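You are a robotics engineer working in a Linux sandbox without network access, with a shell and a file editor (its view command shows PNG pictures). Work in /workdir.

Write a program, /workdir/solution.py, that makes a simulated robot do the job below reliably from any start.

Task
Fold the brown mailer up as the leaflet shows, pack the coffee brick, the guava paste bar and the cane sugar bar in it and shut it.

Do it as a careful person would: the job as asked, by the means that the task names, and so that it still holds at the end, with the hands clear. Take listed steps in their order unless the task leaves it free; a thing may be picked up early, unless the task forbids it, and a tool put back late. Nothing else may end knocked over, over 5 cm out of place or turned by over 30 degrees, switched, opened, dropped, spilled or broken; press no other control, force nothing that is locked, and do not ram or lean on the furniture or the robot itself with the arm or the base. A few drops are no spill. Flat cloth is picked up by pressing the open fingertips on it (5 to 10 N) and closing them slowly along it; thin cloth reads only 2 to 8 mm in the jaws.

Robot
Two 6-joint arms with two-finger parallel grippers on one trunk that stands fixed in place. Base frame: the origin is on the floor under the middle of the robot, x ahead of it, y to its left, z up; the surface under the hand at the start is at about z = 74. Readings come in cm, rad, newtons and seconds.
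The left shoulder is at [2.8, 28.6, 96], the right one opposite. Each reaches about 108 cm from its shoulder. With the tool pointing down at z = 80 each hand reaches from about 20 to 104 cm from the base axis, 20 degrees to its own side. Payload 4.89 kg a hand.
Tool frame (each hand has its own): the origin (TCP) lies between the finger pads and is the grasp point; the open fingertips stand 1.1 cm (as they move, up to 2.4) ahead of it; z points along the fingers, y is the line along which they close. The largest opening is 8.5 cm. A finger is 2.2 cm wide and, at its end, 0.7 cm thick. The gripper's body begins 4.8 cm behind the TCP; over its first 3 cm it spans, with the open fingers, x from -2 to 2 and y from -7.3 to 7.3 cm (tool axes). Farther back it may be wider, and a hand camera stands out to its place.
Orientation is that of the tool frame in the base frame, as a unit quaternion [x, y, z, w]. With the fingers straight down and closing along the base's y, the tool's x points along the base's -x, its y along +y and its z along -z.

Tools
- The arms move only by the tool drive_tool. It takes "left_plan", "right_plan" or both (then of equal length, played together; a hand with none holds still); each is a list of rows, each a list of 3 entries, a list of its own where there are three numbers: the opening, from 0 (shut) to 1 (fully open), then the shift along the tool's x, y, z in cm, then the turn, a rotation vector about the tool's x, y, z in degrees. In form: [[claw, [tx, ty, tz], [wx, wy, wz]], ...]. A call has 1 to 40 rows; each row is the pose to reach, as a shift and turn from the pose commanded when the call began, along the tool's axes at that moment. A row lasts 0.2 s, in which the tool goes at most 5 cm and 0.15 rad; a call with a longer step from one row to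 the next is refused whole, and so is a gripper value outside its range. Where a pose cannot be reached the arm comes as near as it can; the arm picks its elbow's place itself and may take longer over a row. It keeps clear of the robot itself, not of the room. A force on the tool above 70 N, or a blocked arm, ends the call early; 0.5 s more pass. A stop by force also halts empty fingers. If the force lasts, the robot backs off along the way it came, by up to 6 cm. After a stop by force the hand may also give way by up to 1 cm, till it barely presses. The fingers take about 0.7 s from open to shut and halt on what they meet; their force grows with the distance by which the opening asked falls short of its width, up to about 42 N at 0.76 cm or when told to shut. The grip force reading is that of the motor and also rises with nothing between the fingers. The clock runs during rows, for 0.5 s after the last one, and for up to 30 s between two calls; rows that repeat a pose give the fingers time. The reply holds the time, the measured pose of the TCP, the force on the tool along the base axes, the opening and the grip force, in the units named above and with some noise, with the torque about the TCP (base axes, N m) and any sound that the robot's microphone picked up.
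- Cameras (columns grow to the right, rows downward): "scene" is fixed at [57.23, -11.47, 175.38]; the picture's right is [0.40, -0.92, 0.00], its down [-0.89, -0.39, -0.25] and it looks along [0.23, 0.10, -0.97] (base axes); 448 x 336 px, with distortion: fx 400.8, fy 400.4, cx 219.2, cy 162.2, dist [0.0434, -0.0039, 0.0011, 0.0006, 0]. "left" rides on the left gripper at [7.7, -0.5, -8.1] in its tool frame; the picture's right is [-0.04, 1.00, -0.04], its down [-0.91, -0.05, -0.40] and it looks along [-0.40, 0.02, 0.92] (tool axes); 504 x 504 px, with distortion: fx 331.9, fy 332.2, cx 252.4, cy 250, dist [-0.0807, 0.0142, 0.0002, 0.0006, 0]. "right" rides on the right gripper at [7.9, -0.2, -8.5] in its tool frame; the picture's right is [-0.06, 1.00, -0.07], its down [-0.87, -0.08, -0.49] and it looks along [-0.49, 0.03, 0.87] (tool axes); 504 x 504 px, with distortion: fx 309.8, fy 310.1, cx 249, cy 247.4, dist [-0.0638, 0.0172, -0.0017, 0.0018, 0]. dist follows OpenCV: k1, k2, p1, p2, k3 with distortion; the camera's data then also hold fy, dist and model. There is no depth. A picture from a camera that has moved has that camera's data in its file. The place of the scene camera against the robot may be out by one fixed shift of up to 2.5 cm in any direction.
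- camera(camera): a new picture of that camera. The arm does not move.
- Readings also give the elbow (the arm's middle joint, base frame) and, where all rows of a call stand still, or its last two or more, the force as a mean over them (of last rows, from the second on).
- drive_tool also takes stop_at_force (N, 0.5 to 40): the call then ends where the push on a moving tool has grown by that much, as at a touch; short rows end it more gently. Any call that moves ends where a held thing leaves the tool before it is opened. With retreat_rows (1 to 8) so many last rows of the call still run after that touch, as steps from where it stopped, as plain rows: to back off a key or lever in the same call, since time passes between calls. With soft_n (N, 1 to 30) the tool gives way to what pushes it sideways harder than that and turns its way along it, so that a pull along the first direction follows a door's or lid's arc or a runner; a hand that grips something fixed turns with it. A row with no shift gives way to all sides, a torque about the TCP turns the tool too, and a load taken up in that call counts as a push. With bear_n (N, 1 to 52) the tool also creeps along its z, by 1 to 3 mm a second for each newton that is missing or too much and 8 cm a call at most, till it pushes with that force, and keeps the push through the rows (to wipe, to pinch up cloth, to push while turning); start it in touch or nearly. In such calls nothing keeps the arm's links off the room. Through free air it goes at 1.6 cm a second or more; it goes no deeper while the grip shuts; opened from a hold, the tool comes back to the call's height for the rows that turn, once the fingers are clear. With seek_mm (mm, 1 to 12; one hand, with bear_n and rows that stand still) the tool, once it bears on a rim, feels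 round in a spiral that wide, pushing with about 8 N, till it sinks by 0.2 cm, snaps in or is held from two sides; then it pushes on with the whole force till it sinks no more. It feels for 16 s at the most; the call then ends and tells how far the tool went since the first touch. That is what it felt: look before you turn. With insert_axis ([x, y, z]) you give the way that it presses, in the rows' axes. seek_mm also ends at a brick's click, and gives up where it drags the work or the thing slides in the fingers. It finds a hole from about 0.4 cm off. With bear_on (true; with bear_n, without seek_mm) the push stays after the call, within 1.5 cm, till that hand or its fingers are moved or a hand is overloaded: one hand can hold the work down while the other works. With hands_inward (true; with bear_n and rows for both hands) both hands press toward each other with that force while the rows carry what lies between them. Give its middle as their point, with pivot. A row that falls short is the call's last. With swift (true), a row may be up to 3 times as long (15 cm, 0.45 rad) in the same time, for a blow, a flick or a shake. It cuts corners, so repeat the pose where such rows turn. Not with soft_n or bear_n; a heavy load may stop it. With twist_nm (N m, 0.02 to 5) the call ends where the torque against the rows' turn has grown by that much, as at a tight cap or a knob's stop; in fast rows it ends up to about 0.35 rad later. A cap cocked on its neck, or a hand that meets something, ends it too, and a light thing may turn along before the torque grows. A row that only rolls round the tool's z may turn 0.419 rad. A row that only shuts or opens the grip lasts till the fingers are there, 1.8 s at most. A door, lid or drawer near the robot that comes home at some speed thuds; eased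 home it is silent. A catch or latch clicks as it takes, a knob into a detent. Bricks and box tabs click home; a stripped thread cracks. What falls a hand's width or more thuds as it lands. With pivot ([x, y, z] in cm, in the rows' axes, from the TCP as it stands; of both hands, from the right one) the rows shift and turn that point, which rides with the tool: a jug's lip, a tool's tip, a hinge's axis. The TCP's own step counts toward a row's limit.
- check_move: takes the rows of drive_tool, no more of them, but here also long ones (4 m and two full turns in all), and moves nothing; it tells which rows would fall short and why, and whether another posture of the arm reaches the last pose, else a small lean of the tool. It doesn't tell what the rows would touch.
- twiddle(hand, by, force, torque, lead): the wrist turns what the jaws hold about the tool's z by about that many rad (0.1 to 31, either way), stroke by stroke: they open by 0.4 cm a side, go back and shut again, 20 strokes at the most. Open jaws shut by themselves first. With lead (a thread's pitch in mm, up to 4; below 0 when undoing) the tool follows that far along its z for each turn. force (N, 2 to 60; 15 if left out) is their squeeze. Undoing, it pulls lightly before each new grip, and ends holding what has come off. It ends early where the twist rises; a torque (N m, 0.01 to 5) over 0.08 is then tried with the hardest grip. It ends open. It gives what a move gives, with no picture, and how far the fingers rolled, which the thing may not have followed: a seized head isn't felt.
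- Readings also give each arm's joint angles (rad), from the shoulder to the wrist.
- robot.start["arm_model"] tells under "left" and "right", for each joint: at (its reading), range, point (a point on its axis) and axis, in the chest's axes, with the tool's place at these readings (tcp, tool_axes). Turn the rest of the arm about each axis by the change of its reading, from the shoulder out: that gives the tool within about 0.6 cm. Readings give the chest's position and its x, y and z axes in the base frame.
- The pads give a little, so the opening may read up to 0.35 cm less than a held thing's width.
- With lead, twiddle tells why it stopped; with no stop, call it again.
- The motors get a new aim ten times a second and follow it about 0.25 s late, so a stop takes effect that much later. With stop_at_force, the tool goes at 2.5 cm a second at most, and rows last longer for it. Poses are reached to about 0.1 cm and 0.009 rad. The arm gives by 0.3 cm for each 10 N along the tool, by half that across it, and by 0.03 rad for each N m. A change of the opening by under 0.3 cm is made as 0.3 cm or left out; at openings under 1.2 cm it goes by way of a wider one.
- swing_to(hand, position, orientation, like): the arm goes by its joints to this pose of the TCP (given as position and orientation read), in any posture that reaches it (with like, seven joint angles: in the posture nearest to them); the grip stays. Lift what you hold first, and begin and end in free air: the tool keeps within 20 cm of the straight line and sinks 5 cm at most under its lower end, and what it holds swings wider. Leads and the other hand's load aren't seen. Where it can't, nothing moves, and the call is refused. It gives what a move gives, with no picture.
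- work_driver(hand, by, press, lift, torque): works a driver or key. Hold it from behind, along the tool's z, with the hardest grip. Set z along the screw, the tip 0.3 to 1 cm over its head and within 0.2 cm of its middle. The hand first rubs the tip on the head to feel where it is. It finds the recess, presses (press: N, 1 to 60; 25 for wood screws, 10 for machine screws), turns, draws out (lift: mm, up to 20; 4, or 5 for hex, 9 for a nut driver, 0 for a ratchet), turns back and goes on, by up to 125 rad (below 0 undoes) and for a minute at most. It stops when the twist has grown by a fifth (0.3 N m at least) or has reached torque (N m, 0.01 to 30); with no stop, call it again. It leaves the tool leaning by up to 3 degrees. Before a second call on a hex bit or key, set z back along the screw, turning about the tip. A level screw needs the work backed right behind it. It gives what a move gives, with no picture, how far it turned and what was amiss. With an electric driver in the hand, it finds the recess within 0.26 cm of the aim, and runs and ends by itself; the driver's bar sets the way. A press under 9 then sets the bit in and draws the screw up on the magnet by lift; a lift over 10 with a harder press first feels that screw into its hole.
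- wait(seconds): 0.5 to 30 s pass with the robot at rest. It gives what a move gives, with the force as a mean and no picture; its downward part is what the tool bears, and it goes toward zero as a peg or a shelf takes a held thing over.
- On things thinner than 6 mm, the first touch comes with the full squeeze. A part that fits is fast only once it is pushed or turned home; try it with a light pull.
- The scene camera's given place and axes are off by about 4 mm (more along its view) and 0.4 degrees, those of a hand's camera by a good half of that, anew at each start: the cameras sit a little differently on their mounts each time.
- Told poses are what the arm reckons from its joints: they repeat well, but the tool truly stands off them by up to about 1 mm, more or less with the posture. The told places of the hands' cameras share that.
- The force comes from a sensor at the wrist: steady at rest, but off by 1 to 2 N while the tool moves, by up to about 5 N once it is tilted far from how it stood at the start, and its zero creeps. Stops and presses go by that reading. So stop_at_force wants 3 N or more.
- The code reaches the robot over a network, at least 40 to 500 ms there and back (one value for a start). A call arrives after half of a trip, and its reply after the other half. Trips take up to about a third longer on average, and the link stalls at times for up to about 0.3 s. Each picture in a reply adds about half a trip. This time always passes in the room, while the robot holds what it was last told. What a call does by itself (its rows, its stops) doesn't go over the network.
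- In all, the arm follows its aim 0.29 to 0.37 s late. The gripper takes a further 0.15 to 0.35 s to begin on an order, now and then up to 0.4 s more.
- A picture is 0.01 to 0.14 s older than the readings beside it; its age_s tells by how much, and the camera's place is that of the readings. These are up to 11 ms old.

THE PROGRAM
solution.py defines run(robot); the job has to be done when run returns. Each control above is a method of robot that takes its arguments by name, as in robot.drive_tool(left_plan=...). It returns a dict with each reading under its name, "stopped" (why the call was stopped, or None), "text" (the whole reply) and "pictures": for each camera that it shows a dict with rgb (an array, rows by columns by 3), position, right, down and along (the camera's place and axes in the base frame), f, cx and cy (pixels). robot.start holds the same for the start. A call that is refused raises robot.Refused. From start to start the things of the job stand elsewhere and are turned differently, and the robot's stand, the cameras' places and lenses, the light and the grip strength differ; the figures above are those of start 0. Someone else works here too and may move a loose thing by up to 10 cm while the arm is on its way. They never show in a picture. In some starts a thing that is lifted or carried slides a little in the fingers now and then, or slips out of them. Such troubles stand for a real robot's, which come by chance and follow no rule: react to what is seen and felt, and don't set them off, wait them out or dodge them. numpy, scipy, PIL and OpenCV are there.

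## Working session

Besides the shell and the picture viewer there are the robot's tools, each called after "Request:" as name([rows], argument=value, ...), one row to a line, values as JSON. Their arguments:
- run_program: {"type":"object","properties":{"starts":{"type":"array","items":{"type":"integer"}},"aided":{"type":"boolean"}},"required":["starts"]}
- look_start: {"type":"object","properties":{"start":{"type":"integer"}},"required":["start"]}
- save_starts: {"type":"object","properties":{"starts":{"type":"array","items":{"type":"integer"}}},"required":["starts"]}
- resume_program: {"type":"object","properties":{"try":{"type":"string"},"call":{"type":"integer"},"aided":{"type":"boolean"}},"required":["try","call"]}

Start 0 reads:
t: 0.0
left_position: [53.34, 17.04, 103.67]
left_orientation: [0.0, 1.0, -0.001, 0.0]
left_ft_force: [0.0, 0.0, 0.0]
left_wrist_torque: [0.0, 0.0, 0.0]
left_finger_gap: 8.53
left_grasp_force: 0.1
left_joint angles: [0.23, 0.094, 0.0, 1.745, 1.84, 1.569, 0.23]
left_elbow: [9.7, 40.41, 138.29]
right_position: [66.37, -30.62, 105.34]
right_orientation: [0.0, 1.0, 0.0, 0.0]
right_ft_force: [0.0, 0.0, 0.0]
right_wrist_torque: [0.0, 0.0, 0.0]
right_finger_gap: 8.53
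right_grasp_force: 0.1
right_joint angles: [-0.033, 0.274, 0.0, 1.487, 1.761, 1.571, -0.033]
right_elbow: [17.49, -41.7, 136.9]
chest position: [0.01, 0.0, 96.01]
chest axes: [[1.0, -0.0003, 0.0], [0.0003, 1.0, 0.0], [0.0, 0.0, 1.0]]
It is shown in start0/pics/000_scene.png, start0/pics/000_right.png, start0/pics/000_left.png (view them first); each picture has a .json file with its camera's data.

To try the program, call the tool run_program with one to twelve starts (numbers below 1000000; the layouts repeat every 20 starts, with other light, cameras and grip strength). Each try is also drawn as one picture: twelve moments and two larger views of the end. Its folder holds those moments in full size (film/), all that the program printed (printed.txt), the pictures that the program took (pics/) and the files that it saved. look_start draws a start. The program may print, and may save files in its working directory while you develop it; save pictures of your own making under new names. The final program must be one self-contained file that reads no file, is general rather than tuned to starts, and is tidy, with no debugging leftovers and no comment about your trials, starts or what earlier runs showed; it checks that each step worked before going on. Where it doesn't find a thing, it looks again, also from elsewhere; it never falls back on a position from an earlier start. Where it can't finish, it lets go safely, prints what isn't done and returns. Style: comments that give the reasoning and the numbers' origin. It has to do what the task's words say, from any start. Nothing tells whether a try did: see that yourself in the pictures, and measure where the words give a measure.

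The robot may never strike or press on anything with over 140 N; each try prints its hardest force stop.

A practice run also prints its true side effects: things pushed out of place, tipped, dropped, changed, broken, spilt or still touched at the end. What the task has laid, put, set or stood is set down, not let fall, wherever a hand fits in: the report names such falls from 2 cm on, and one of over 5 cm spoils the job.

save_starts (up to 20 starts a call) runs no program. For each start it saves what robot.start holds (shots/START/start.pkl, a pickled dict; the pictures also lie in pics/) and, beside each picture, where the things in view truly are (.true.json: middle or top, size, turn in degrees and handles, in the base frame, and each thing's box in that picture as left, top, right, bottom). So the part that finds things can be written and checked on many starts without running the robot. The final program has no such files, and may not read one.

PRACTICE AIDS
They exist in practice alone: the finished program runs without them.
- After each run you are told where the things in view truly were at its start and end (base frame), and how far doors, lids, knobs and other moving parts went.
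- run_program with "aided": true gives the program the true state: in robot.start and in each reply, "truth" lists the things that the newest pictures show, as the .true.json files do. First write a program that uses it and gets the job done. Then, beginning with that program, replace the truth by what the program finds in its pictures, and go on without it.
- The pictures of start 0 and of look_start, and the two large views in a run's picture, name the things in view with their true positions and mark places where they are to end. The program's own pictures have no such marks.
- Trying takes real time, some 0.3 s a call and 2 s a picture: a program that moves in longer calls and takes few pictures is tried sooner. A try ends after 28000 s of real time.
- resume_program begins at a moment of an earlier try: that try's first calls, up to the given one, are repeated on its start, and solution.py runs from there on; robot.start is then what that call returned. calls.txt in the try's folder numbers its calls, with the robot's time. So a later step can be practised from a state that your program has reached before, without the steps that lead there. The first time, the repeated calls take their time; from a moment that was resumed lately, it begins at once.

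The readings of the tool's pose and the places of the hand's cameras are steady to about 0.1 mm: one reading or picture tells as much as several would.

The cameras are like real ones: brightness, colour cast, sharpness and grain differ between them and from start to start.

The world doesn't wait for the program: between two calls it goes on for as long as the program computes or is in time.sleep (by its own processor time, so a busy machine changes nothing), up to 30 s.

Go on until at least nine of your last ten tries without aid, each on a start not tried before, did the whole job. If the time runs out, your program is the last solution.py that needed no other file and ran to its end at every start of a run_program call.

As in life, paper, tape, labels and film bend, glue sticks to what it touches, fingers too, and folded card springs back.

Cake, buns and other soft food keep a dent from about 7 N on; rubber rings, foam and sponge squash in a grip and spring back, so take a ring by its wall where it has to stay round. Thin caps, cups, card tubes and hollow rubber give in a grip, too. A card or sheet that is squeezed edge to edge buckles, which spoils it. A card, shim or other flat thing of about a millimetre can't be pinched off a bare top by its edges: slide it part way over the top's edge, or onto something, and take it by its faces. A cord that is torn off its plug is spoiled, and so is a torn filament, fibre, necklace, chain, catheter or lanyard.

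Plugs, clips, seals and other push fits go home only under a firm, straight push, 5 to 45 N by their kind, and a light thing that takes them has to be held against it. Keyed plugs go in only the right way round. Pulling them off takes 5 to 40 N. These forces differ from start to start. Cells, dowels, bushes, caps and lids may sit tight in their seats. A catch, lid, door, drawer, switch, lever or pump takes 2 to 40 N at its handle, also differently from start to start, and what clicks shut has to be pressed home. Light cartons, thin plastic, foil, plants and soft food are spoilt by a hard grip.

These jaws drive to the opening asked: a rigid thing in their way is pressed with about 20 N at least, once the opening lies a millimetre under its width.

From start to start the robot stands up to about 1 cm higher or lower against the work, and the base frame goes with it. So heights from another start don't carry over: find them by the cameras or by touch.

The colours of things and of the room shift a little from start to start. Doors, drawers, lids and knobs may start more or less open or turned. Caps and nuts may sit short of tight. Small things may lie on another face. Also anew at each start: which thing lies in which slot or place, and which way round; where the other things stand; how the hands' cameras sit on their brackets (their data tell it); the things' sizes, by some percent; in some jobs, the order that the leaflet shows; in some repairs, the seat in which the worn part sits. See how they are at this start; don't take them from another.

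```bash
cd /workdir && ls -laR . | head -50 && cat start0/pics/*.json; nproc; free -g; python3 -c "import cv2, scipy, numpy; print(cv2.__version__, scipy.__version__, numpy.__version__)"; pip list 2>/dev/null
```

```text
.:
total 16
drwxr-xr-x  4 agent agent 4096 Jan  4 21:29 .
drwxr-xr-x 22 root  root  4096 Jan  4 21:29 ..
drwxr-xr-x  2 agent agent 4096 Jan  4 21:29 pics
drwxr-xr-x  3 agent agent 4096 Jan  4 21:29 start0

./pics:
total 8
drwxr-xr-x 2 agent agent 4096 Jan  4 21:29 .
drwxr-xr-x 4 agent agent 4096 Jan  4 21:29 ..

./start0:
total 12
drwxr-xr-x 3 agent agent 4096 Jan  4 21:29 .
drwxr-xr-x 4 agent agent 4096 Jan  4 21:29 ..
drwxr-xr-x 2 agent agent 4096 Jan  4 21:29 pics

./start0/pics:
total 808
drwxr-xr-x 2 agent agent   4096 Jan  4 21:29 .
drwxr-xr-x 3 agent agent   4096 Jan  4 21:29 ..
-rw-r--r-- 1 agent agent    270 Jan  1  1970 000_left.json
-rw-r--r-- 1 agent agent 306236 Jan  1  1970 000_left.png
-rw-r--r-- 1 agent agent    276 Jan  1  1970 000_right.json
-rw-r--r-- 1 agent agent 279095 Jan  1  1970 000_right.png
-rw-r--r-- 1 agent agent    274 Jan  1  1970 000_scene.json
-rw-r--r-- 1 agent agent 217066 Jan  1  1970 000_scene.png
{"position": [45.63, 16.65, 111.81], "right": [0.0392, 0.9985, 0.039], "down": [0.9148, -0.0516, 0.4006], "along": [0.402, 0.02, -0.9154], "f": 331.9, "cx": 252.4, "cy": 250.0, "fy": 332.2, "dist": [-0.0807, 0.0142, 0.0002, 0.0006, 0], "model": "radial", "age_s": 0.099}{"position": [58.52, -30.79, 113.83], "right": [0.0582, 0.9956, 0.0722], "down": [0.8672, -0.0863, 0.4904], "along": [0.4945, 0.0341, -0.8685], "f": 309.8, "cx": 249.0, "cy": 247.4, "fy": 310.1, "dist": [-0.0638, 0.0172, -0.0017, 0.0018, 0], "model": "radial", "age_s": 0.093}{"position": [57.23, -11.47, 175.38], "right": [0.402, -0.9157, 0.0], "down": [-0.8876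, -0.3896, -0.2458], "along": [0.2251, 0.0988, -0.9693], "f": 400.8, "cx": 219.2, "cy": 162.2, "fy": 400.4, "dist": [0.0434, -0.0039, 0.0011, 0.0006, 0], "model": "radial", "age_s": 0.078}2
               total        used        free      shared  buff/cache   available
Mem:               3           0           3           0           0           3
Swap:              0           0           0
4.12.0 1.16.1 2.3.5
```

View /workdir/start0/pics/000_scene.png

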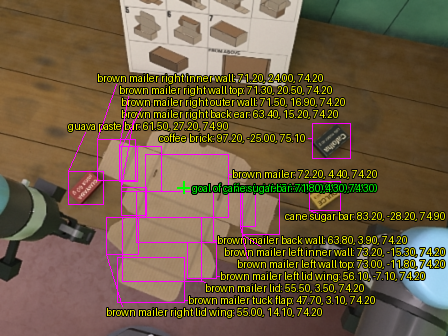

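View /workdir/start0/pics/000_right.png

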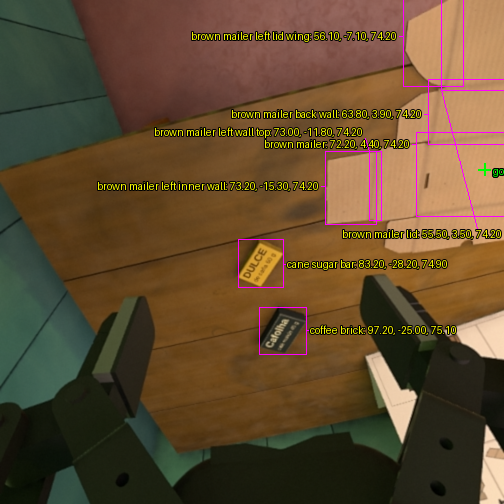

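View /workdir/start0/pics/000_left.png

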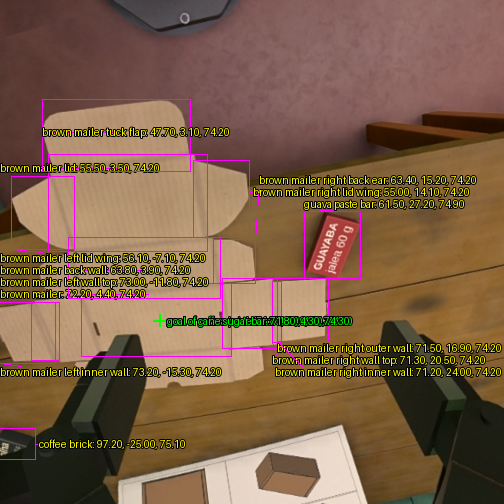

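Request:
save_starts(starts=[0,1,2,3,4,5,6,7,8,9,10,11,12,13,14,15,16,17,18,19])

```text
shots/0: start.pkl, pics/000_scene.true.json, pics/000_right.true.json, pics/000_left.true.json
shots/1: start.pkl, pics/000_scene.true.json, pics/000_right.true.json, pics/000_left.true.json
shots/2: start.pkl, pics/000_scene.true.json, pics/000_right.true.json, pics/000_left.true.json
shots/3: start.pkl, pics/000_scene.true.json, pics/000_right.true.json, pics/000_left.true.json
shots/4: start.pkl, pics/000_scene.true.json, pics/000_right.true.json, pics/000_left.true.json
shots/5: start.pkl, pics/000_scene.true.json, pics/000_right.true.json, pics/000_left.true.json
shots/6: start.pkl, pics/000_scene.true.json, pics/000_right.true.json, pics/000_left.true.json
shots/7: start.pkl, pics/000_scene.true.json, pics/000_right.true.json, pics/000_left.true.json
shots/8: start.pkl, pics/000_scene.true.json, pics/000_right.true.json, pics/000_left.true.json
shots/9: start.pkl, pics/000_scene.true.json, pics/000_right.true.json, pics/000_left.true.json
shots/10: start.pkl, pics/000_scene.true.json, pics/000_right.true.json, pics/000_left.true.json
shots/11: start.pkl, pics/000_scene.true.json, pics/000_right.true.json, pics/000_left.true.json
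shots/12: start.pkl, pics/000_scene.true.json, pics/000_right.true.json, pics/000_left.true.json
shots/13: start.pkl, pics/000_scene.true.json, pics/000_right.true.json, pics/000_left.true.json
shots/14: start.pkl, pics/000_scene.true.json, pics/000_right.true.json, pics/000_left.true.json
shots/15: start.pkl, pics/000_scene.true.json, pics/000_right.true.json, pics/000_left.true.json
shots/16: start.pkl, pics/000_scene.true.json, pics/000_right.true.json, pics/000_left.true.json
shots/17: start.pkl, pics/000_scene.true.json, pics/000_right.true.json, pics/000_left.true.json
shots/18: start.pkl, pics/000_scene.true.json, pics/000_right.true.json, pics/000_left.true.json
shots/19: start.pkl, pics/000_scene.true.json, pics/000_right.true.json, pics/000_left.true.json
```

Request:
look_start(start=1)

```text
t: 0.0
left_position: [54.68, 12.49, 107.86]
left_orientation: [0.001, 1.0, 0.0, 0.001]
left_ft_force: [0.0, 0.0, 0.0]
left_wrist_torque: [0.0, 0.0, 0.0]
left_finger_gap: 8.52
left_grasp_force: 0.1
left_joint angles: [0.307, 0.154, 0.0, 1.569, 1.724, 1.571, 0.305]
left_elbow: [12.01, 39.39, 138.0]
right_position: [64.77, -41.0, 104.48]
right_orientation: [0.0, 1.0, 0.0, 0.001]
right_ft_force: [0.0, 0.0, 0.0]
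right_wrist_torque: [0.0, 0.0, 0.0]
right_finger_gap: 8.52
right_grasp_force: 0.0
right_joint angles: [-0.213, 0.213, 0.0, 1.585, 1.799, 1.571, -0.213]
right_elbow: [14.89, -43.21, 137.48]
chest position: [-0.01, -0.02, 96.0]
chest axes: [[1.0, -0.0003, 0.0], [0.0003, 1.0, 0.0], [0.0, 0.0, 1.0]]
pictures: runs/002_start1/pics/000_scene.png, runs/002_start1/pics/000_right.png, runs/002_start1/pics/000_left.png
```

```bash
cd /workdir && ls shots/0 shots/0/pics && cat shots/0/pics/000_scene.true.json && python3 -c "
import pickle
d=pickle.load(open('shots/0/start.pkl','rb'))
for k,v in d.items():
    if k=='pictures':
        for c,p in v.items(): print(c,{a:(b if a!='rgb' else b.shape) for a,b in p.items()})
    else: print(k,v)
"
```

```text
shots/0:
pics
start.pkl

shots/0/pics:
000_left.json
000_left.png
000_left.true.json
000_right.json
000_right.png
000_right.true.json
000_scene.json
000_scene.png
000_scene.true.json
{"time_s": 0.0, "things": [{"name": "brown mailer", "centre": [72.2, 4.4, 74.2], "size": [18.6, 10.3, 0.3], "yaw": 93.0, "tilt": 0, "foot_top_z": [74.0, 74.3], "box": [145, 154, 228, 217]}, {"name": "coffee brick", "centre": [97.2, -25.0, 75.1], "size": [8.2, 5.1, 2.0], "yaw": 153.0, "tilt": 0, "foot_top_z": [74.0, 76.1], "box": [312, 123, 350, 158]}, {"name": "brown mailer inside", "top": [71.8, 4.3, 74.3], "size": [14.2, 7.6], "yaw": 93.0}, {"name": "guava paste bar", "centre": [61.5, 27.2, 74.9], "size": [7.5, 4.3, 1.8], "yaw": 163.0, "tilt": 0, "foot_top_z": [74.0, 75.8], "box": [68, 171, 103, 204]}, {"name": "cane sugar bar", "centre": [83.2, -28.2, 74.9], "size": [6.6, 4.0, 1.7], "yaw": 148.0, "tilt": 0, "foot_top_z": [74.0, 75.7], "box": [309, 181, 340, 210]}, {"name": "brown mailer right lid wing", "centre": [55.0, 14.1, 74.2], "handles": [[54.0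, 16.4, 74.2]], "moves": "turns", "axis": [1.0, 0.05, 0.0], "pivot": [55.3, 11.7, 74.2], "now": 0.0, "shut_open": [90.0, 0.0], "box": [106, 217, 138, 254]}, {"name": "brown mailer right back ear", "centre": [63.4, 15.2, 74.2], "handles": [[63.6, 16.9, 74.2]], "moves": "turns", "axis": [1.0, 0.05, 0.0], "pivot": [63.2, 12.9, 74.2], "now": 0.0, "shut_open": [90.0, 0.0], "box": [121, 187, 146, 215]}, {"name": "brown mailer lid", "centre": [55.5, 3.5, 74.2], "moves": "turns", "axis": [-0.05, 1.0, 0.0], "pivot": [60.5, 3.8, 74.2], "now": -0.0, "shut_open": [90.0, 0.0], "box": [122, 217, 201, 281]}, {"name": "brown mailer tuck flap", "centre": [47.7, 3.1, 74.2], "handles": [[45.6, 3.0, 74.2]], "moves": "turns", "axis": [-0.05, 1.0, 0.0], "pivot": [50.6, 3.2, 74.2], "now": -0.0, "shut_open": [90.0, 0.0], "box": [117, 257, 184, 302]}, {"name": "brown mailer back wall", "centre": [63.8, 3.9, 74.2], "moves": "turns", "axis": [-0.05, 1.0, 0.0], "pivot": [67.0, 4.1, 74.2], "now": -0.0, "shut_open": [90.0, 0.0], "box": [136, 191, 213, 242]}, {"name": "brown mailer right outer wall", "centre": [71.5, 16.9, 74.2], "moves": "turns", "axis": [1.0, 0.05, 0.0], "pivot": [71.7, 13.7, 74.2], "now": -0.0, "shut_open": [90.0, 0.0], "box": [121, 146, 161, 191]}, {"name": "brown mailer right wall top", "centre": [71.3, 20.5, 74.2], "moves": "turns", "axis": [1.0, 0.05, 0.0], "pivot": [71.4, 20.2, 74.2], "now": -0.0, "shut_open": [90.0, 0.0], "box": [119, 146, 137, 181]}, {"name": "brown mailer right inner wall", "centre": [71.2, 24.0, 74.2], "handles": [[71.0, 26.4, 74.2]], "moves": "turns", "axis": [1.0, 0.05, 0.0], "pivot": [71.3, 20.8, 74.2], "now": -0.0, "shut_open": [90.0, 0.0], "box": [97, 139, 135, 180]}, {"name": "brown mailer left inner wall", "centre": [73.2, -15.3, 74.2], "handles": [[73.3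, -17.7, 74.2]], "moves": "turns", "axis": [-1.0, -0.05, 0.0], "pivot": [73.0, -12.1, 74.2], "now": -0.0, "shut_open": [90.0, 0.0], "box": [242, 190, 279, 234]}, {"name": "brown mailer left wall top", "centre": [73.0, -11.8, 74.2], "moves": "turns", "axis": [-1.0, -0.05, 0.0], "pivot": [73.0, -11.5, 74.2], "now": -0.0, "shut_open": [90.0, 0.0], "box": [240, 189, 255, 226]}, {"name": "brown mailer left lid wing", "centre": [56.1, -7.1, 74.2], "handles": [[55.3, -9.5, 74.2]], "moves": "turns", "axis": [-1.0, -0.05, 0.0], "pivot": [56.1, -4.7, 74.2], "now": 0.0, "shut_open": [90.0, 0.0], "box": [187, 242, 216, 278]}]}stopped None
text t: 0.0
left_position: [53.34, 17.04, 103.67]
left_orientation: [0.0, 1.0, -0.001, 0.0]
left_ft_force: [0.0, 0.0, 0.0]
left_wrist_torque: [0.0, 0.0, 0.0]
left_finger_gap: 8.53
left_grasp_force: 0.1
left_joint angles: [0.23, 0.094, 0.0, 1.745, 1.84, 1.569, 0.23]
left_elbow: [9.7, 40.41, 138.29]
right_position: [66.37, -30.62, 105.34]
right_orientation: [0.0, 1.0, 0.0, 0.0]
right_ft_force: [0.0, 0.0, 0.0]
right_wrist_torque: [0.0, 0.0, 0.0]
right_finger_gap: 8.53
right_grasp_force: 0.1
right_joint angles: [-0.033, 0.274, 0.0, 1.487, 1.761, 1.571, -0.033]
right_elbow: [17.49, -41.7, 136.9]
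chest position: [0.01, 0.0, 96.01]
chest axes: [[1.0, -0.0003, 0.0], [0.0003, 1.0, 0.0], [0.0, 0.0, 1.0]]
t 0.0
left_position [53.34, 17.04, 103.67]
left_orientation [0.0, 1.0, -0.001, 0.0]
left_ft_force [0.0, 0.0, 0.0]
left_wrist_torque [0.0, 0.0, 0.0]
left_finger_gap 8.53
left_grasp_force 0.1
left_joint angles [0.23, 0.094, 0.0, 1.745, 1.84, 1.569, 0.23]
left_elbow [9.7, 40.41, 138.29]
right_position [66.37, -30.62, 105.34]
right_orientation [0.0, 1.0, 0.0, 0.0]
right_ft_force [0.0, 0.0, 0.0]
right_wrist_torque [0.0, 0.0, 0.0]
right_finger_gap 8.53
right_grasp_force 0.1
right_joint angles [-0.033, 0.274, 0.0, 1.487, 1.761, 1.571, -0.033]
right_elbow [17.49, -41.7, 136.9]
chest position [0.01, 0.0, 96.01]
chest axes [[1.0, -0.0003, 0.0], [0.0003, 1.0, 0.0], [0.0, 0.0, 1.0]]
scene {'position': array([ 57.23, -11.47, 175.38]), 'right': array([ 0.402 , -0.9157,  0.    ]), 'down': array([-0.8876, -0.3896, -0.2458]), 'along': array([ 0.2251,  0.0988, -0.9693]), 'f': 400.8, 'cx': 219.2, 'cy': 162.2, 'fy': 400.4, 'dist': array([ 0.0434, -0.0039,  0.0011,  0.0006,  0.    ]), 'model': 'radial', 'age_s': 0.078, 'rgb': (336, 448, 3)}
right {'position': array([ 58.52, -30.79, 113.83]), 'right': array([0.0582, 0.9956, 0.0722]), 'down': array([ 0.8672, -0.0863,  0.4904]), 'along': array([ 0.4945,  0.0341, -0.8685]), 'f': 309.8, 'cx': 249.0, 'cy': 247.4, 'fy': 310.1, 'dist': array([-0.0638,  0.0172, -0.0017,  0.0018,  0.    ]), 'model': 'radial', 'age_s': 0.093, 'rgb': (504, 504, 3)}
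left {'position': array([ 45.63,  16.65, 111.81]), 'right': array([0.0392, 0.9985, 0.039 ]), 'down': array([ 0.9148, -0.0516,  0.4006]), 'along': array([ 0.402 ,  0.02  , -0.9154]), 'f': 331.9, 'cx': 252.4, 'cy': 250.0, 'fy': 332.2, 'dist': array([-0.0807,  0.0142,  0.0002,  0.0006,  0.    ]), 'model': 'radial', 'age_s': 0.099, 'rgb': (504, 504, 3)}
arm_model {'left': {'at': [0.23091, 0.09442, 0.0, 1.7455, 1.83975, 1.56957, 0.23091], 'range': [[-2.96706, 2.96706], [-1.65806, 1.95477], [0.0, 0.0], [0.03491, 2.86234], [-1.15192, 4.76475], [-2.96706, 2.96706], [-3.05433, 3.05433]], 'point': [[6.0, 42.0, 0.0], [2.84, 28.57, 0.0], [2.84, 28.57, 0.0], [9.74, 40.4, 42.31], [46.53, 31.76, 31.89], [43.62, 19.39, 31.89], [53.35, 17.09, 21.88]], 'axis': [[0.0, 0.0, -1.0], [0.2288, 0.9735, 0.0], [0.0, 0.0, 0.0], [0.2288, 0.9735, 0.0], [-0.2288, -0.9735, 0.0], [0.9735, -0.2288, -0.0001], [0.0004, 0.0012, 1.0]], 'slides': [False, False, False, False, False, False, False], 'tcp': [53.34, 17.07, 7.68], 'tool_axes': [[-1.0, -0.0001, 0.0004], [-0.0001, 1.0, -0.0012], [-0.0004, -0.0012, -1.0]]}, 'right': {'at': [-0.03351, 0.27314, 0.0, 1.48702, 1.76069, 1.57027, -0.03316], 'range': [[-2.96706, 2.96706], [-1.65806, 1.95477], [0.0, 0.0], [0.03491, 2.86234], [-1.15192, 4.76475], [-2.96706, 2.96706], [-3.05433, 3.05433]], 'point': [[6.0, -42.0, 0.0], [6.46, -28.21, 0.0], [6.46, -28.21, 0.0], [17.49, -41.68, 40.92], [55.96, -42.97, 33.54], [56.39, -30.28, 33.54], [66.39, -30.61, 23.55]], 'axis': [[0.0, 0.0, 1.0], [0.0335, 0.9994, 0.0], [0.0, 0.0, 0.0], [0.0335, 0.9994, 0.0], [-0.0335, -0.9994, 0.0], [-0.9994, 0.0335, -0.0005], [0.0005, 0.0004, -1.0]], 'slides': [False, False, False, False, False, False, False], 'tcp': [66.39, -30.6, 9.34], 'tool_axes': [[-1.0, 0.0003, -0.0005], [0.0003, 1.0, 0.0004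], [0.0005, 0.0004, -1.0]]}}
```

```bash
cd /workdir && mkdir -p v && python3 -c "
import pickle,cv2,numpy as np
ims=[pickle.load(open(f'shots/{i}/start.pkl','rb'))['pictures']['scene']['rgb'] for i in range(20)]
for k in range(2):
    s=ims[k*12:k*12+12]
    while len(s)<12: s.append(np.zeros_like(s[0]))
    m=np.vstack([np.hstack(s[r*4:r*4+4]) for r in range(3)])
    cv2.imwrite(f'v/scenes{k}.png',m[...,::-1])
"
```

```text
(no output)
```

View /workdir/v/scenes0.png

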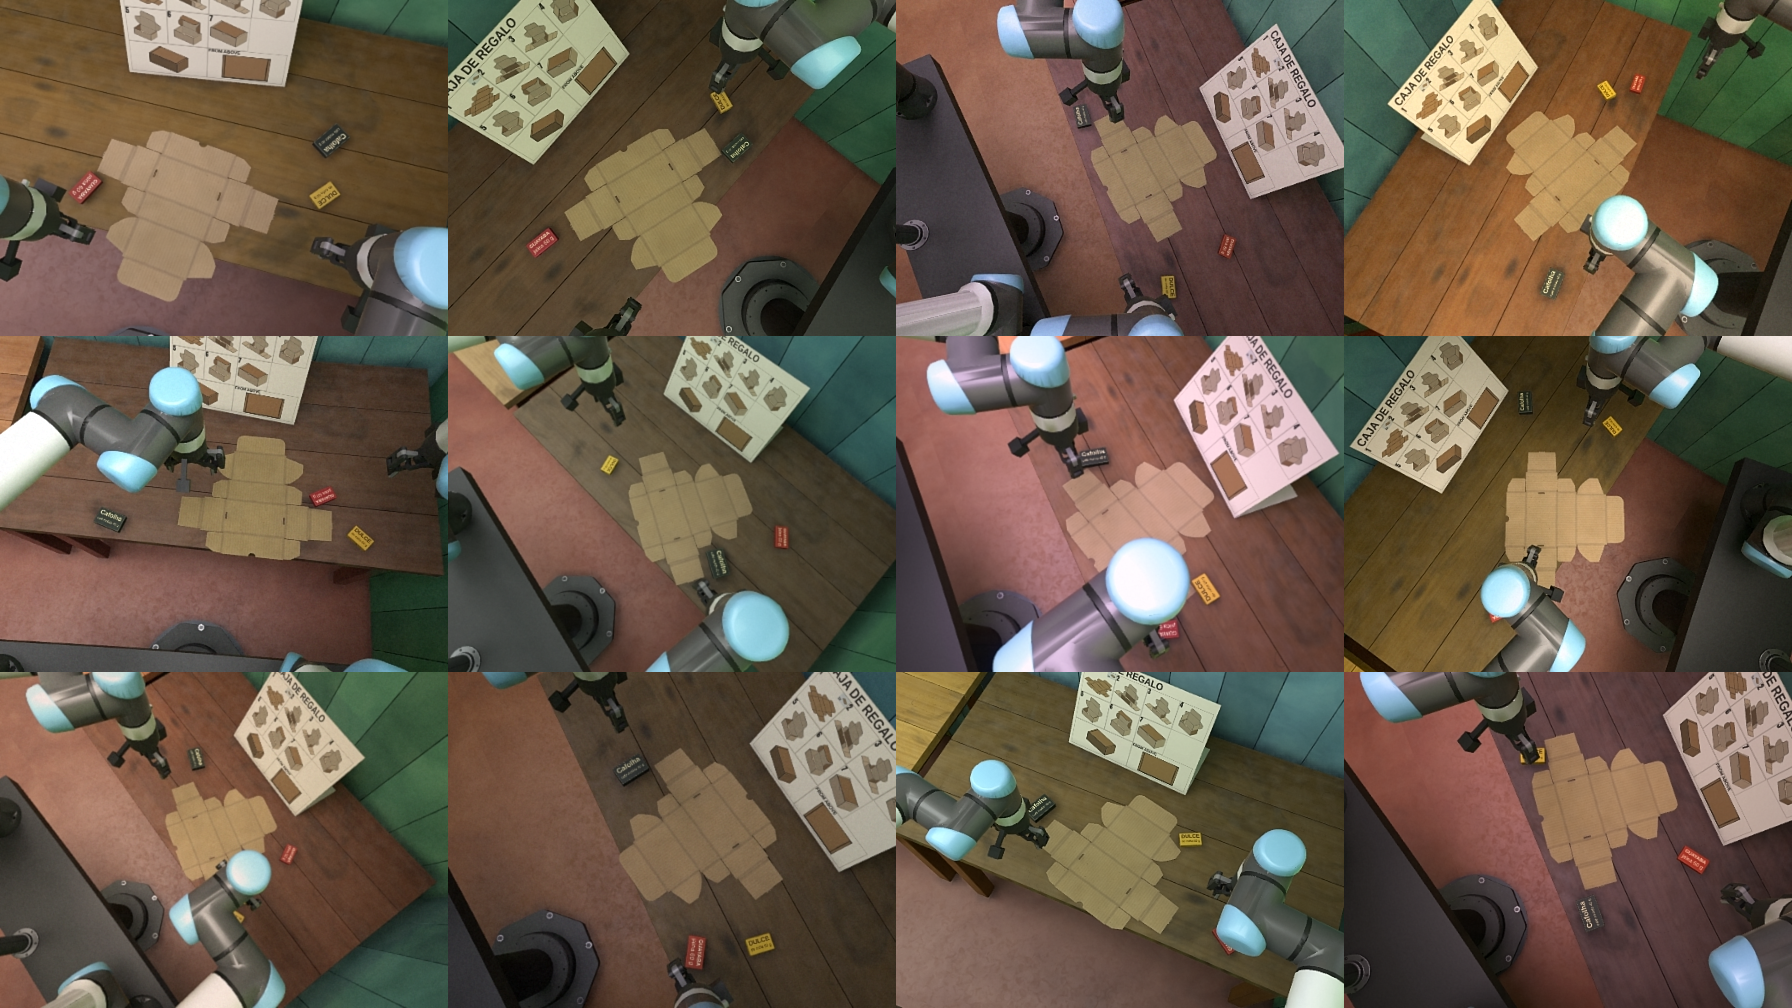

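```bash
cd /workdir && cat > tab.py <<'E'
import json,glob,numpy as np
def truth(i):
    T={}
    for c in ('scene','left','right'):
        for t in json.load(open(f'shots/{i}/pics/000_{c}.true.json'))['things']: T[t['name']]=t
    return T
if __name__=='__main__':
    names=set()
    for i in range(20):
        T=truth(i); names|=set(T)
        m=T['brown mailer']
        print(i,m['centre'],m['size'],m['yaw'],m['foot_top_z'],T['brown mailer inside']['size'],'|',*[ (T[n]['centre'][:2],T[n]['size'],T[n]['yaw']) if n in T else None for n in ('coffee brick','guava paste bar','cane sugar bar')])
    print(sorted(names))
    for i in (4,):
        for n,t in truth(i).items(): 
            t.pop('box',0); print(t)
E
python3 tab.py
```

```text
0 [72.2, 4.4, 74.2] [18.6, 10.3, 0.3] 93.0 [74.0, 74.3] [14.2, 7.6] | ([97.2, -25.0], [8.2, 5.1, 2.0], 153.0) ([61.5, 27.2], [7.5, 4.3, 1.8], 163.0) ([83.2, -28.2], [6.6, 4.0, 1.7], 148.0)
1 [70.7, -12.6, 74.1] [18.6, 10.3, 0.3] 66.0 [74.0, 74.3] [14.2, 7.6] | ([54.8, -35.5], [7.7, 4.8, 2.0], 77.0) ([83.8, 15.8], [7.3, 4.2, 1.7], -106.0) ([66.1, -44.6], [6.3, 3.9, 1.7], -26.0)
2 [59.9, -13.2, 74.8] [18.6, 10.3, 0.3] -90.0 [74.7, 75.0] [14.2, 7.6] | ([52.8, 13.2], [7.9, 4.9, 1.9], 76.0) ([73.6, -46.8], [6.5, 3.7, 1.6], -141.0) ([51.6, -48.8], [6.2, 3.8, 1.8], -114.0)
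3 [76.0, 3.3, 73.2] [18.6, 10.3, 0.3] -107.0 [73.0, 73.3] [14.2, 7.6] | ([67.0, 33.6], [7.6, 4.7, 2.1], -82.0) ([74.9, -37.0], [6.6, 3.8, 1.6], -80.0) ([83.0, -29.3], [6.2, 3.8, 1.6], -29.0)
4 [54.1, -19.0, 73.9] [18.6, 10.3, 0.3] -92.0 [73.8, 74.1] [14.2, 7.6] | ([50.5, 23.8], [8.2, 5.1, 2.0], -108.0) ([62.2, -39.2], [7.1, 4.0, 1.7], 117.0) ([49.9, -49.6], [6.5, 4.0, 1.7], -132.0)
5 [63.3, 1.0, 74.8] [18.6, 10.3, 0.3] -110.0 [74.7, 75.0] [14.2, 7.6] | ([65.7, -21.2], [8.7, 5.4, 2.0], -113.0) ([87.5, -27.1], [7.0, 4.0, 1.8], -134.0) ([57.1, 27.7], [6.1, 3.8, 1.6], -154.0)
6 [61.7, -0.2, 73.5] [18.6, 10.3, 0.3] -78.0 [73.3, 73.6] [14.2, 7.6] | ([64.4, 25.0], [8.1, 5.1, 1.9], -16.0) ([59.0, -25.7], [6.9, 3.9, 1.7], 158.0) ([73.2, -22.0], [6.6, 4.1, 1.8], 93.0)
7 [69.3, -12.7, 74.4] [18.6, 10.3, 0.3] 112.0 [74.3, 74.6] [14.2, 7.6] | ([89.9, -47.7], [7.7, 4.8, 2.1], -64.0) ([69.5, 18.1], [7.5, 4.3, 1.6], 46.0) ([58.9, -51.1], [6.3, 3.9, 1.6], -28.0)
8 [57.6, -8.5, 75.1] [18.6, 10.3, 0.3] -108.0 [74.9, 75.2] [14.2, 7.6] | ([75.9, 18.5], [8.7, 5.4, 1.9], -115.0) ([77.1, -33.7], [6.9, 3.9, 1.8], -158.0) ([47.1, -37.4], [6.6, 4.1, 1.8], 107.0)
9 [81.4, 0.7, 74.4] [18.6, 10.3, 0.3] 93.0 [74.3, 74.6] [14.2, 7.6] | ([69.6, 25.3], [8.6, 5.4, 2.2], 1.0) ([58.1, -24.5], [7.4, 4.2, 1.8], -131.0) ([72.5, -31.5], [6.2, 3.8, 1.8], -17.0)
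10 [67.2, -2.5, 73.9] [18.6, 10.3, 0.3] -106.0 [73.7, 74.0] [14.2, 7.6] | ([79.5, 23.5], [8.2, 5.1, 2.2], -24.0) ([61.6, -40.2], [7.4, 4.3, 1.6], 52.0) ([85.9, -22.5], [6.4, 3.9, 1.7], -67.0)
11 [61.2, 0.7, 73.6] [18.6, 10.3, 0.3] -112.0 [73.5, 73.8] [14.2, 7.6] | ([45.6, -24.4], [8.6, 5.4, 2.0], 71.0) ([77.0, -30.1], [7.6, 4.3, 1.7], -72.0) ([59.8, 21.3], [7.0, 4.3, 1.8], -35.0)
12 [63.9, -5.4, 73.9] [18.6, 10.3, 0.3] -62.0 [73.8, 74.1] [14.2, 7.6] | ([63.5, -32.8], [7.9, 5.0, 2.0], -21.0) ([87.6, -22.6], [7.5, 4.3, 1.7], -28.0) ([54.4, 39.0], [6.7, 4.1, 1.8], 76.0)
13 [69.3, -15.3, 75.0] [18.6, 10.3, 0.3] -135.0 [74.9, 75.2] [14.2, 7.6] | ([67.4, 29.0], [8.2, 5.1, 1.9], 5.0) ([65.6, -46.4], [7.5, 4.3, 1.7], 117.0) ([58.0, -38.6], [6.8, 4.2, 1.7], -169.0)
14 [68.0, 2.1, 73.2] [18.6, 10.3, 0.3] -95.0 [73.1, 73.4] [14.2, 7.6] | ([85.0, 18.3], [7.5, 4.7, 1.9], 41.0) ([83.6, -21.0], [7.4, 4.3, 1.6], 179.0) ([73.4, -32.5], [6.9, 4.2, 1.8], 46.0)
15 [67.2, 14.1, 73.5] [18.6, 10.3, 0.3] -109.0 [73.4, 73.7] [14.2, 7.6] | ([91.5, -6.1], [8.4, 5.2, 2.0], 142.0) ([56.9, 44.6], [7.3, 4.2, 1.6], 59.0) ([78.8, -22.6], [6.6, 4.0, 1.8], -7.0)
16 [70.1, 9.6, 73.5] [18.6, 10.3, 0.3] -73.0 [73.3, 73.6] [14.2, 7.6] | ([78.8, 40.2], [8.2, 5.1, 2.2], -17.0) ([71.0, -17.4], [6.8, 3.9, 1.8], 176.0) ([84.8, -16.1], [7.0, 4.3, 1.7], 163.0)
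17 [58.0, -13.9, 74.6] [18.6, 10.3, 0.3] -82.0 [74.4, 74.7] [14.2, 7.6] | ([76.7, -34.4], [8.6, 5.3, 2.1], -75.0) ([59.0, 16.0], [7.3, 4.2, 1.7], 51.0) ([74.2, -43.4], [6.9, 4.2, 1.8], 9.0)
18 [63.3, 7.0, 74.8] [18.6, 10.3, 0.3] -72.0 [74.7, 75.0] [14.2, 7.6] | ([79.0, -21.4], [7.8, 4.9, 2.0], -179.0) ([70.2, 32.0], [7.1, 4.1, 1.7], 80.0) ([86.9, -12.3], [6.9, 4.2, 1.8], -81.0)
19 [75.8, 18.9, 74.9] [18.6, 10.3, 0.3] -96.0 [74.8, 75.1] [14.2, 7.6] | ([88.6, -4.7], [8.6, 5.4, 2.1], 141.0) ([62.2, 34.1], [6.9, 3.9, 1.6], -173.0) ([97.8, -8.7], [6.4, 3.9, 1.8], -23.0)
['brown mailer', 'brown mailer back wall', 'brown mailer front wall', 'brown mailer inside', 'brown mailer left back ear', 'brown mailer left front ear', 'brown mailer left inner wall', 'brown mailer left lid wing', 'brown mailer left outer wall', 'brown mailer left wall top', 'brown mailer lid', 'brown mailer right back ear', 'brown mailer right front ear', 'brown mailer right inner wall', 'brown mailer right lid wing', 'brown mailer right outer wall', 'brown mailer right wall top', 'brown mailer tuck flap', 'cane sugar bar', 'coffee brick', 'guava paste bar']
{'name': 'brown mailer', 'centre': [54.1, -19.0, 73.9], 'size': [18.6, 10.3, 0.3], 'yaw': -92.0, 'tilt': 0, 'foot_top_z': [73.8, 74.1]}
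{'name': 'coffee brick', 'centre': [50.5, 23.8, 74.8], 'size': [8.2, 5.1, 2.0], 'yaw': -108.0, 'tilt': 0, 'foot_top_z': [73.8, 75.8]}
{'name': 'brown mailer inside', 'top': [54.5, -19.0, 74.1], 'size': [14.2, 7.6], 'yaw': -92.0}
{'name': 'guava paste bar', 'centre': [62.2, -39.2, 74.6], 'size': [7.1, 4.0, 1.7], 'yaw': 117.0, 'tilt': 0, 'foot_top_z': [73.8, 75.5]}
{'name': 'cane sugar bar', 'centre': [49.9, -49.6, 74.6], 'size': [6.5, 4.0, 1.7], 'yaw': -132.0, 'tilt': 0, 'foot_top_z': [73.8, 75.5]}
{'name': 'brown mailer left wall top', 'centre': [54.7, -2.9, 73.9], 'moves': 'turns', 'axis': [1.0, -0.04, 0.0], 'pivot': [54.7, -3.2, 73.9], 'now': -0.0, 'shut_open': [90.0, 0.0]}
{'name': 'brown mailer left inner wall', 'centre': [54.8, 0.6, 73.9], 'handles': [[54.9, 3.1, 73.9]], 'moves': 'turns', 'axis': [1.0, -0.04, 0.0], 'pivot': [54.7, -2.5, 73.9], 'now': -0.0, 'shut_open': [90.0, 0.0]}
{'name': 'brown mailer left outer wall', 'centre': [54.6, -6.4, 73.9], 'moves': 'turns', 'axis': [1.0, -0.04, 0.0], 'pivot': [54.4, -9.7, 73.9], 'now': -0.0, 'shut_open': [90.0, 0.0]}
{'name': 'brown mailer left back ear', 'centre': [62.8, -8.1, 73.9], 'handles': [[62.4, -6.4, 73.9]], 'moves': 'turns', 'axis': [1.0, -0.04, 0.0], 'pivot': [62.9, -10.4, 73.9], 'now': 0.0, 'shut_open': [90.0, 0.0]}
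{'name': 'brown mailer left front ear', 'centre': [46.3, -7.5, 73.9], 'handles': [[46.7, -5.8, 73.9]], 'moves': 'turns', 'axis': [1.0, -0.04, 0.0], 'pivot': [46.0, -9.7, 73.9], 'now': -0.0, 'shut_open': [90.0, 0.0]}
{'name': 'brown mailer right inner wall', 'centre': [53.4, -38.7, 73.9], 'handles': [[53.3, -41.1, 73.9]], 'moves': 'turns', 'axis': [-1.0, 0.04, 0.0], 'pivot': [53.5, -35.5, 73.9], 'now': -0.0, 'shut_open': [90.0, 0.0]}
{'name': 'brown mailer left lid wing', 'centre': [71.1, -9.1, 73.9], 'handles': [[72.1, -6.7, 73.9]], 'moves': 'turns', 'axis': [1.0, -0.04, 0.0], 'pivot': [70.9, -11.4, 73.9], 'now': 0.0, 'shut_open': [90.0, 0.0]}
{'name': 'brown mailer right wall top', 'centre': [53.5, -35.2, 73.9], 'moves': 'turns', 'axis': [-1.0, 0.04, 0.0], 'pivot': [53.5, -34.9, 73.9], 'now': -0.0, 'shut_open': [90.0, 0.0]}
{'name': 'brown mailer back wall', 'centre': [62.5, -19.3, 73.9], 'moves': 'turns', 'axis': [-0.04, -1.0, 0.0], 'pivot': [59.3, -19.2, 73.9], 'now': -0.0, 'shut_open': [90.0, 0.0]}
{'name': 'brown mailer front wall', 'centre': [45.7, -18.7, 73.9], 'moves': 'turns', 'axis': [0.04, 1.0, 0.0], 'pivot': [49.0, -18.8, 73.9], 'now': 0.0, 'shut_open': [90.0, 0.0]}
{'name': 'brown mailer right outer wall', 'centre': [53.7, -31.6, 73.9], 'moves': 'turns', 'axis': [-1.0, 0.04, 0.0], 'pivot': [53.8, -28.4, 73.9], 'now': -0.0, 'shut_open': [90.0, 0.0]}
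```

```bash
cd /workdir && cat > tab2.py <<'E'
from tab import *
from collections import defaultdict
D=defaultdict(lambda:defaultdict(list))
for i in range(20):
    T=truth(i); m=T['brown mailer']; c=np.array(m['centre'])
    # refine yaw
    a=T.get('brown mailer right inner wall'); b=T.get('brown mailer left inner wall')
    if a and b:
        d=np.array(a['handles'][0])-b['handles'][0]; yaw=np.arctan2(d[1],d[0])
    else: continue
    R=np.array([[np.cos(yaw),np.sin(yaw),0],[-np.sin(yaw),np.cos(yaw),0],[0,0,1]])
    for n,t in T.items():
        if 'mailer' in n:
            for k in('centre','pivot','top'):
                if k in t: D[n][k].append(R@(t[k]-c))
            if 'handles' in t: D[n]['h'].append(R@(t['handles'][0]-c))
            if 'axis' in t: D[n]['ax'].append(R@t['axis'])
for n in sorted(D):
    print(n[13:],{k:np.round(np.mean(v,0),2).tolist() for k,v in D[n].items()}, 'sd',max(np.std(v,0).max() for v in D[n].values()).round(2))
E
python3 tab2.py; cat > /workdir/solution.py <<'E'
import numpy as np, pickle
from scipy.spatial.transform import Rotation as Rot
def run(robot):
    print([a for a in dir(robot)])
    r=robot.start
    print(r.get('truth'))
    # look at leaflet
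    def q(yaw,pitch):
        R=Rot.from_euler('z',yaw,degrees=True)*Rot.from_euler('y',-pitch,degrees=True)*Rot.from_quat([0,1,0,0])
        return R.as_quat().tolist()
    r=robot.swing_to(hand='left',position=[88,5,105],orientation=q(20,30))
    print(r['text'])
    r=robot.camera(camera='left')
    print(r['text'], r.keys())
    r=robot.swing_to(hand='left',position=[70,4,100],orientation=q(0,-23))
    r=robot.camera(camera='left')
    r=robot.swing_to(hand='left',position=[79,16,85],orientation=q(0,-23))
    r=robot.camera(camera='left')
    r=robot.drive_tool(left_plan=[[0,[0,0,0],[0,0,0]]])
    print(r['text'], r.keys(), r['pictures'].keys())
    r=robot.camera(camera='right')
    r=robot.camera(camera='scene')
E
```

```text
 {'centre': [0.0, 0.0, 0.0]} sd 0.0
back wall {'centre': [0.01, 8.4, 0.0], 'pivot': [-0.0, 5.14, 0.0], 'ax': [1.0, -0.0, 0.0]} sd 0.05
front wall {'centre': [-0.0, -8.39, 0.0], 'pivot': [-0.0, -5.15, 0.0], 'ax': [-1.0, 0.0, 0.0]} sd 0.05
inside {'top': [-0.01, 0.39, 0.16]} sd 0.05
left back ear {'centre': [-11.27, 8.25, 0.0], 'pivot': [-9.0, 8.48, 0.0], 'h': [-12.94, 7.86, 0.0], 'ax': [0.0, 1.0, 0.0]} sd 0.05
left front ear {'centre': [-11.27, -8.25, 0.0], 'pivot': [-8.99, -8.49, 0.0], 'h': [-12.95, -7.88, 0.0], 'ax': [0.0, 1.0, 0.0]} sd 0.05
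left inner wall {'centre': [-19.7, -0.0, 0.0], 'pivot': [-16.52, -0.01, 0.0], 'h': [-22.12, 0.0, 0.0], 'ax': [0.0, 1.0, 0.0]} sd 0.05
left lid wing {'centre': [-10.57, 16.63, 0.0], 'pivot': [-8.22, 16.49, 0.0], 'h': [-13.01, 17.58, 0.0], 'ax': [0.0, 1.0, 0.0]} sd 0.05
left outer wall {'centre': [-12.6, 0.0, 0.0], 'pivot': [-9.33, -0.02, 0.0], 'ax': [0.0, 1.0, 0.0]} sd 0.05
left wall top {'centre': [-16.18, 0.01, 0.0], 'pivot': [-15.85, 0.0, 0.0], 'ax': [0.0, 1.0, 0.0]} sd 0.04
lid {'centre': [-0.03, 16.72, 0.0], 'pivot': [0.01, 11.72, 0.0], 'ax': [1.0, -0.0, 0.0]} sd 0.0
right back ear {'centre': [11.26, 8.24, 0.0], 'pivot': [8.99, 8.48, 0.0], 'h': [12.92, 7.86, 0.0], 'ax': [-0.0, -1.0, 0.0]} sd 0.06
right front ear {'centre': [11.25, -8.27, 0.0], 'pivot': [8.98, -8.49, 0.0], 'h': [12.92, -7.89, 0.0], 'ax': [-0.0, -1.0, 0.0]} sd 0.05
right inner wall {'centre': [19.66, -0.01, 0.0], 'pivot': [16.5, -0.01, 0.0], 'h': [22.11, 0.0, 0.0], 'ax': [-0.0, -1.0, 0.0]} sd 0.05
right lid wing {'centre': [10.59, 16.62, 0.0], 'pivot': [8.19, 16.47, 0.0], 'h': [13.0, 17.54, 0.0], 'ax': [-0.0, -1.0, 0.0]} sd 0.05
right outer wall {'centre': [12.59, 0.0, 0.0], 'pivot': [9.33, -0.01, 0.0], 'ax': [-0.0, -1.0, 0.0]} sd 0.05
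right wall top {'centre': [16.19, -0.01, 0.0], 'pivot': [15.83, -0.03, 0.0], 'ax': [-0.0, -1.0, 0.0]} sd 0.04
tuck flap {'centre': [-0.02, 24.53, 0.0], 'pivot': [-0.07, 21.63, 0.0], 'h': [-0.01, 26.64, 0.0], 'ax': [1.0, -0.0, 0.0]} sd 0.0
```

Request:
run_program(starts=[0], aided=true)

```text
start 0: the program ran to its end; ended at 9 s after 9 calls; force stops 0; side effects: none; picture: runs/003_start0/film.png
truly, at the start (base frame, cm): brown mailer middle [72.2, 4.4, 74.2], turned 93.0 degrees; coffee brick middle [97.2, -25.0, 75.1], turned 153.0 degrees; brown mailer inside top [71.8, 4.3, 74.3], turned 93.0 degrees; guava paste bar middle [61.5, 27.2, 74.9], turned 163.0 degrees; cane sugar bar middle [83.2, -28.2, 74.9], turned 148.0 degrees; brown mailer right lid wing middle [55.0, 14.1, 74.2], turned to 0.0 degrees (shut 90.0, open 0.0); brown mailer right back ear middle [63.4, 15.2, 74.2], turned to 0.0 degrees (shut 90.0, open 0.0); brown mailer lid middle [55.5, 3.5, 74.2], turned to -0.0 degrees (shut 90.0, open 0.0); brown mailer tuck flap middle [47.7, 3.1, 74.2], turned to -0.0 degrees (shut 90.0, open 0.0); brown mailer back wall middle [63.8, 3.9, 74.2], turned to -0.0 degrees (shut 90.0, open 0.0); brown mailer right outer wall middle [71.5, 16.9, 74.2], turned to -0.0 degrees (shut 90.0, open 0.0); brown mailer right wall top middle [71.3, 20.5, 74.2], turned to -0.0 degrees (shut 90.0, open 0.0); brown mailer right inner wall middle [71.2, 24.0, 74.2], turned to -0.0 degrees (shut 90.0, open 0.0); brown mailer left inner wall middle [73.2, -15.3, 74.2], turned to -0.0 degrees (shut 90.0, open 0.0); brown mailer left wall top middle [73.0, -11.8, 74.2], turned to -0.0 degrees (shut 90.0, open 0.0); brown mailer left lid wing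 middle [56.1, -7.1, 74.2], turned to 0.0 degrees (shut 90.0, open 0.0)
truly, at the end (base frame, cm): brown mailer middle [72.2, 4.4, 74.2], turned 93.0 degrees; coffee brick middle [97.2, -25.0, 75.1], turned 153.0 degrees; brown mailer inside top [71.8, 4.3, 74.3], turned 93.0 degrees; guava paste bar middle [61.5, 27.2, 74.9], turned 163.0 degrees; cane sugar bar middle [83.2, -28.2, 74.9], turned 148.0 degrees; brown mailer right front ear middle [79.8, 16.0, 74.2], turned to -0.0 degrees (shut 90.0, open 0.0); brown mailer right outer wall middle [71.5, 16.9, 74.2], turned to -0.0 degrees (shut 90.0, open 0.0); brown mailer right wall top middle [71.3, 20.5, 74.2], turned to -0.0 degrees (shut 90.0, open 0.0); brown mailer right inner wall middle [71.2, 24.0, 74.2], turned to -0.0 degrees (shut 90.0, open 0.0); brown mailer front wall middle [80.5, 4.8, 74.2], turned to 0.0 degrees (shut 90.0, open 0.0); brown mailer right back ear middle [63.4, 15.2, 74.2], turned to 0.0 degrees (shut 90.0, open 0.0); brown mailer back wall middle [63.8, 3.9, 74.2], turned to -0.0 degrees (shut 90.0, open 0.0); brown mailer left front ear middle [81.0, -6.5, 74.2], turned to -0.0 degrees (shut 90.0, open 0.0); brown mailer right lid wing middle [55.0, 14.1, 74.2], turned to 0.0 degrees (shut 90.0, open 0.0); brown mailer left outer wall middle [72.8, -8.2, 74.2], turned to -0.0 degrees (shut 90.0, open 0.0); brown mailer lid middle [55.5, 3.5, 74.2], turned to -0.0 degrees (shut 90.0, open 0.0)
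truly, parts that move: brown mailer right lid wing turns from 90 (shut) to 0 (open) degrees: 0 at the start, 0 to 0 on the way, 0 at the end; brown mailer right back ear turns from 90 (shut) to 0 (open) degrees: 0 at the start, 0 to 0 on the way, 0 at the end; brown mailer lid turns from 90 (shut) to 0 (open) degrees: -0 at the start, -0 to -0 on the way, -0 at the end; brown mailer tuck flap turns from 90 (shut) to 0 (open) degrees: -0 at the start, -0 to -0 on the way, -0 at the end; brown mailer back wall turns from 90 (shut) to 0 (open) degrees: -0 at the start, -0 to -0 on the way, -0 at the end; brown mailer right outer wall turns from 90 (shut) to 0 (open) degrees: -0 at the start, -0 to -0 on the way, -0 at the end; brown mailer right wall top turns from 90 (shut) to 0 (open) degrees: -0 at the start, -0 to -0 on the way, -0 at the end; brown mailer right inner wall turns from 90 (shut) to 0 (open) degrees: -0 at the start, -0 to -0 on the way, -0 at the end
[73.0, -11.8, 74.2], 'moves': 'turns', 'axis': [-1.0, -0.05, 0.0], 'pivot': [73.0, -11.5, 74.2], 'now': -0.0, 'shut_open': [90.0, 0.0]}, {'name': 'brown mailer left lid wing', 'centre': [56.1, -7.1, 74.2], 'handles': [[55.3, -9.5, 74.2]], 'moves': 'turns', 'axis': [-1.0, -0.05, 0.0], 'pivot': [56.1, -4.7, 74.2], 'now': 0.0, 'shut_open': [90.0, 0.0]}]
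t: 2.0
left_position: [88.01, 4.98, 104.98]
left_orientation: [-0.169, 0.951, 0.045, 0.254]
left_ft_force: [-1.2, 0.3, 0.0]
left_wrist_torque: [-0.01, -0.12, -0.04]
left_finger_gap: 8.53
left_grasp_force: 0.1
left_joint angles: [0.363, 0.864, 0.0, 0.747, 2.021, 1.904, 0.644]
left_elbow: [35.99, 29.89, 123.59]
right_position: [66.38, -30.66, 105.34]
right_orientation: [0.001, 1.0, 0.0, 0.0]
right_ft_force: [0.2, -0.1, -0.2]
right_wrist_torque: [0.01, 0.03, 0.0]
right_finger_gap: 8.53
right_grasp_force: 0.1
right_joint angles: [-0.035, 0.272, 0.0, 1.487, 1.761, 1.571, -0.033]
right_elbow: [17.49, -41.7, 136.9]
chest position: [0.02, -0.01, 96.01]
chest axes: [[1.0, -0.0002, -0.0001], [0.0002, 1.0, 0.0], [0.0001, 0.0, 1.0]]
taken dict_keys(['stopped', 'text', 'taken', 'truth', 'pictures'])
t: 9.0
left_position: [79.02, 16.01, 85.01]
left_orientation: [0.0, 0.98, -0.001, -0.198]
left_ft_force: [0.1, -0.3, -0.2]
left_mean force: [0.27, -0.01, -0.33]
left_wrist_torque: [0.02, 0.01, -0.02]
left_finger_gap: 0.0
left_grasp_force: 34.5
left_joint angles: [0.15, 1.072, 0.0, 0.63, 1.307, 1.511, 0.138]
left_elbow: [42.79, 35.7, 116.3]
right_position: [66.4, -30.58, 105.35]
right_orientation: [0.0, 1.0, 0.0, 0.0]
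right_ft_force: [-0.3, -0.3, -0.3]
right_mean force: [-0.22, -0.27, -0.48]
right_wrist_torque: [0.03, -0.04, -0.02]
right_finger_gap: 8.53
right_grasp_force: 0.0
right_joint angles: [-0.033, 0.274, 0.0, 1.487, 1.761, 1.571, -0.033]
right_elbow: [17.49, -41.7, 136.9]
left joints allow a turn about the tool's z of: [3.142, -2.793]
chest position: [0.01, 0.0, 96.01]
chest axes: [[1.0, 0.0, 0.0], [0.0, 1.0, 0.0], [0.0, 0.0, 1.0]] dict_keys(['stopped', 'text', 't', 'left_position', 'left_orientation', 'left_ft_force', 'left_mean force', 'left_wrist_torque', 'left_finger_gap', 'left_grasp_force', 'left_joint angles', 'left_elbow', 'right_position', 'right_orientation', 'right_ft_force', 'right_mean force', 'right_wrist_torque', 'right_finger_gap', 'right_grasp_force', 'right_joint angles', 'right_elbow', "left joints allow a turn about the tool's z of", 'chest position', 'chest axes', 'truth', 'pictures']) dict_keys([])
```

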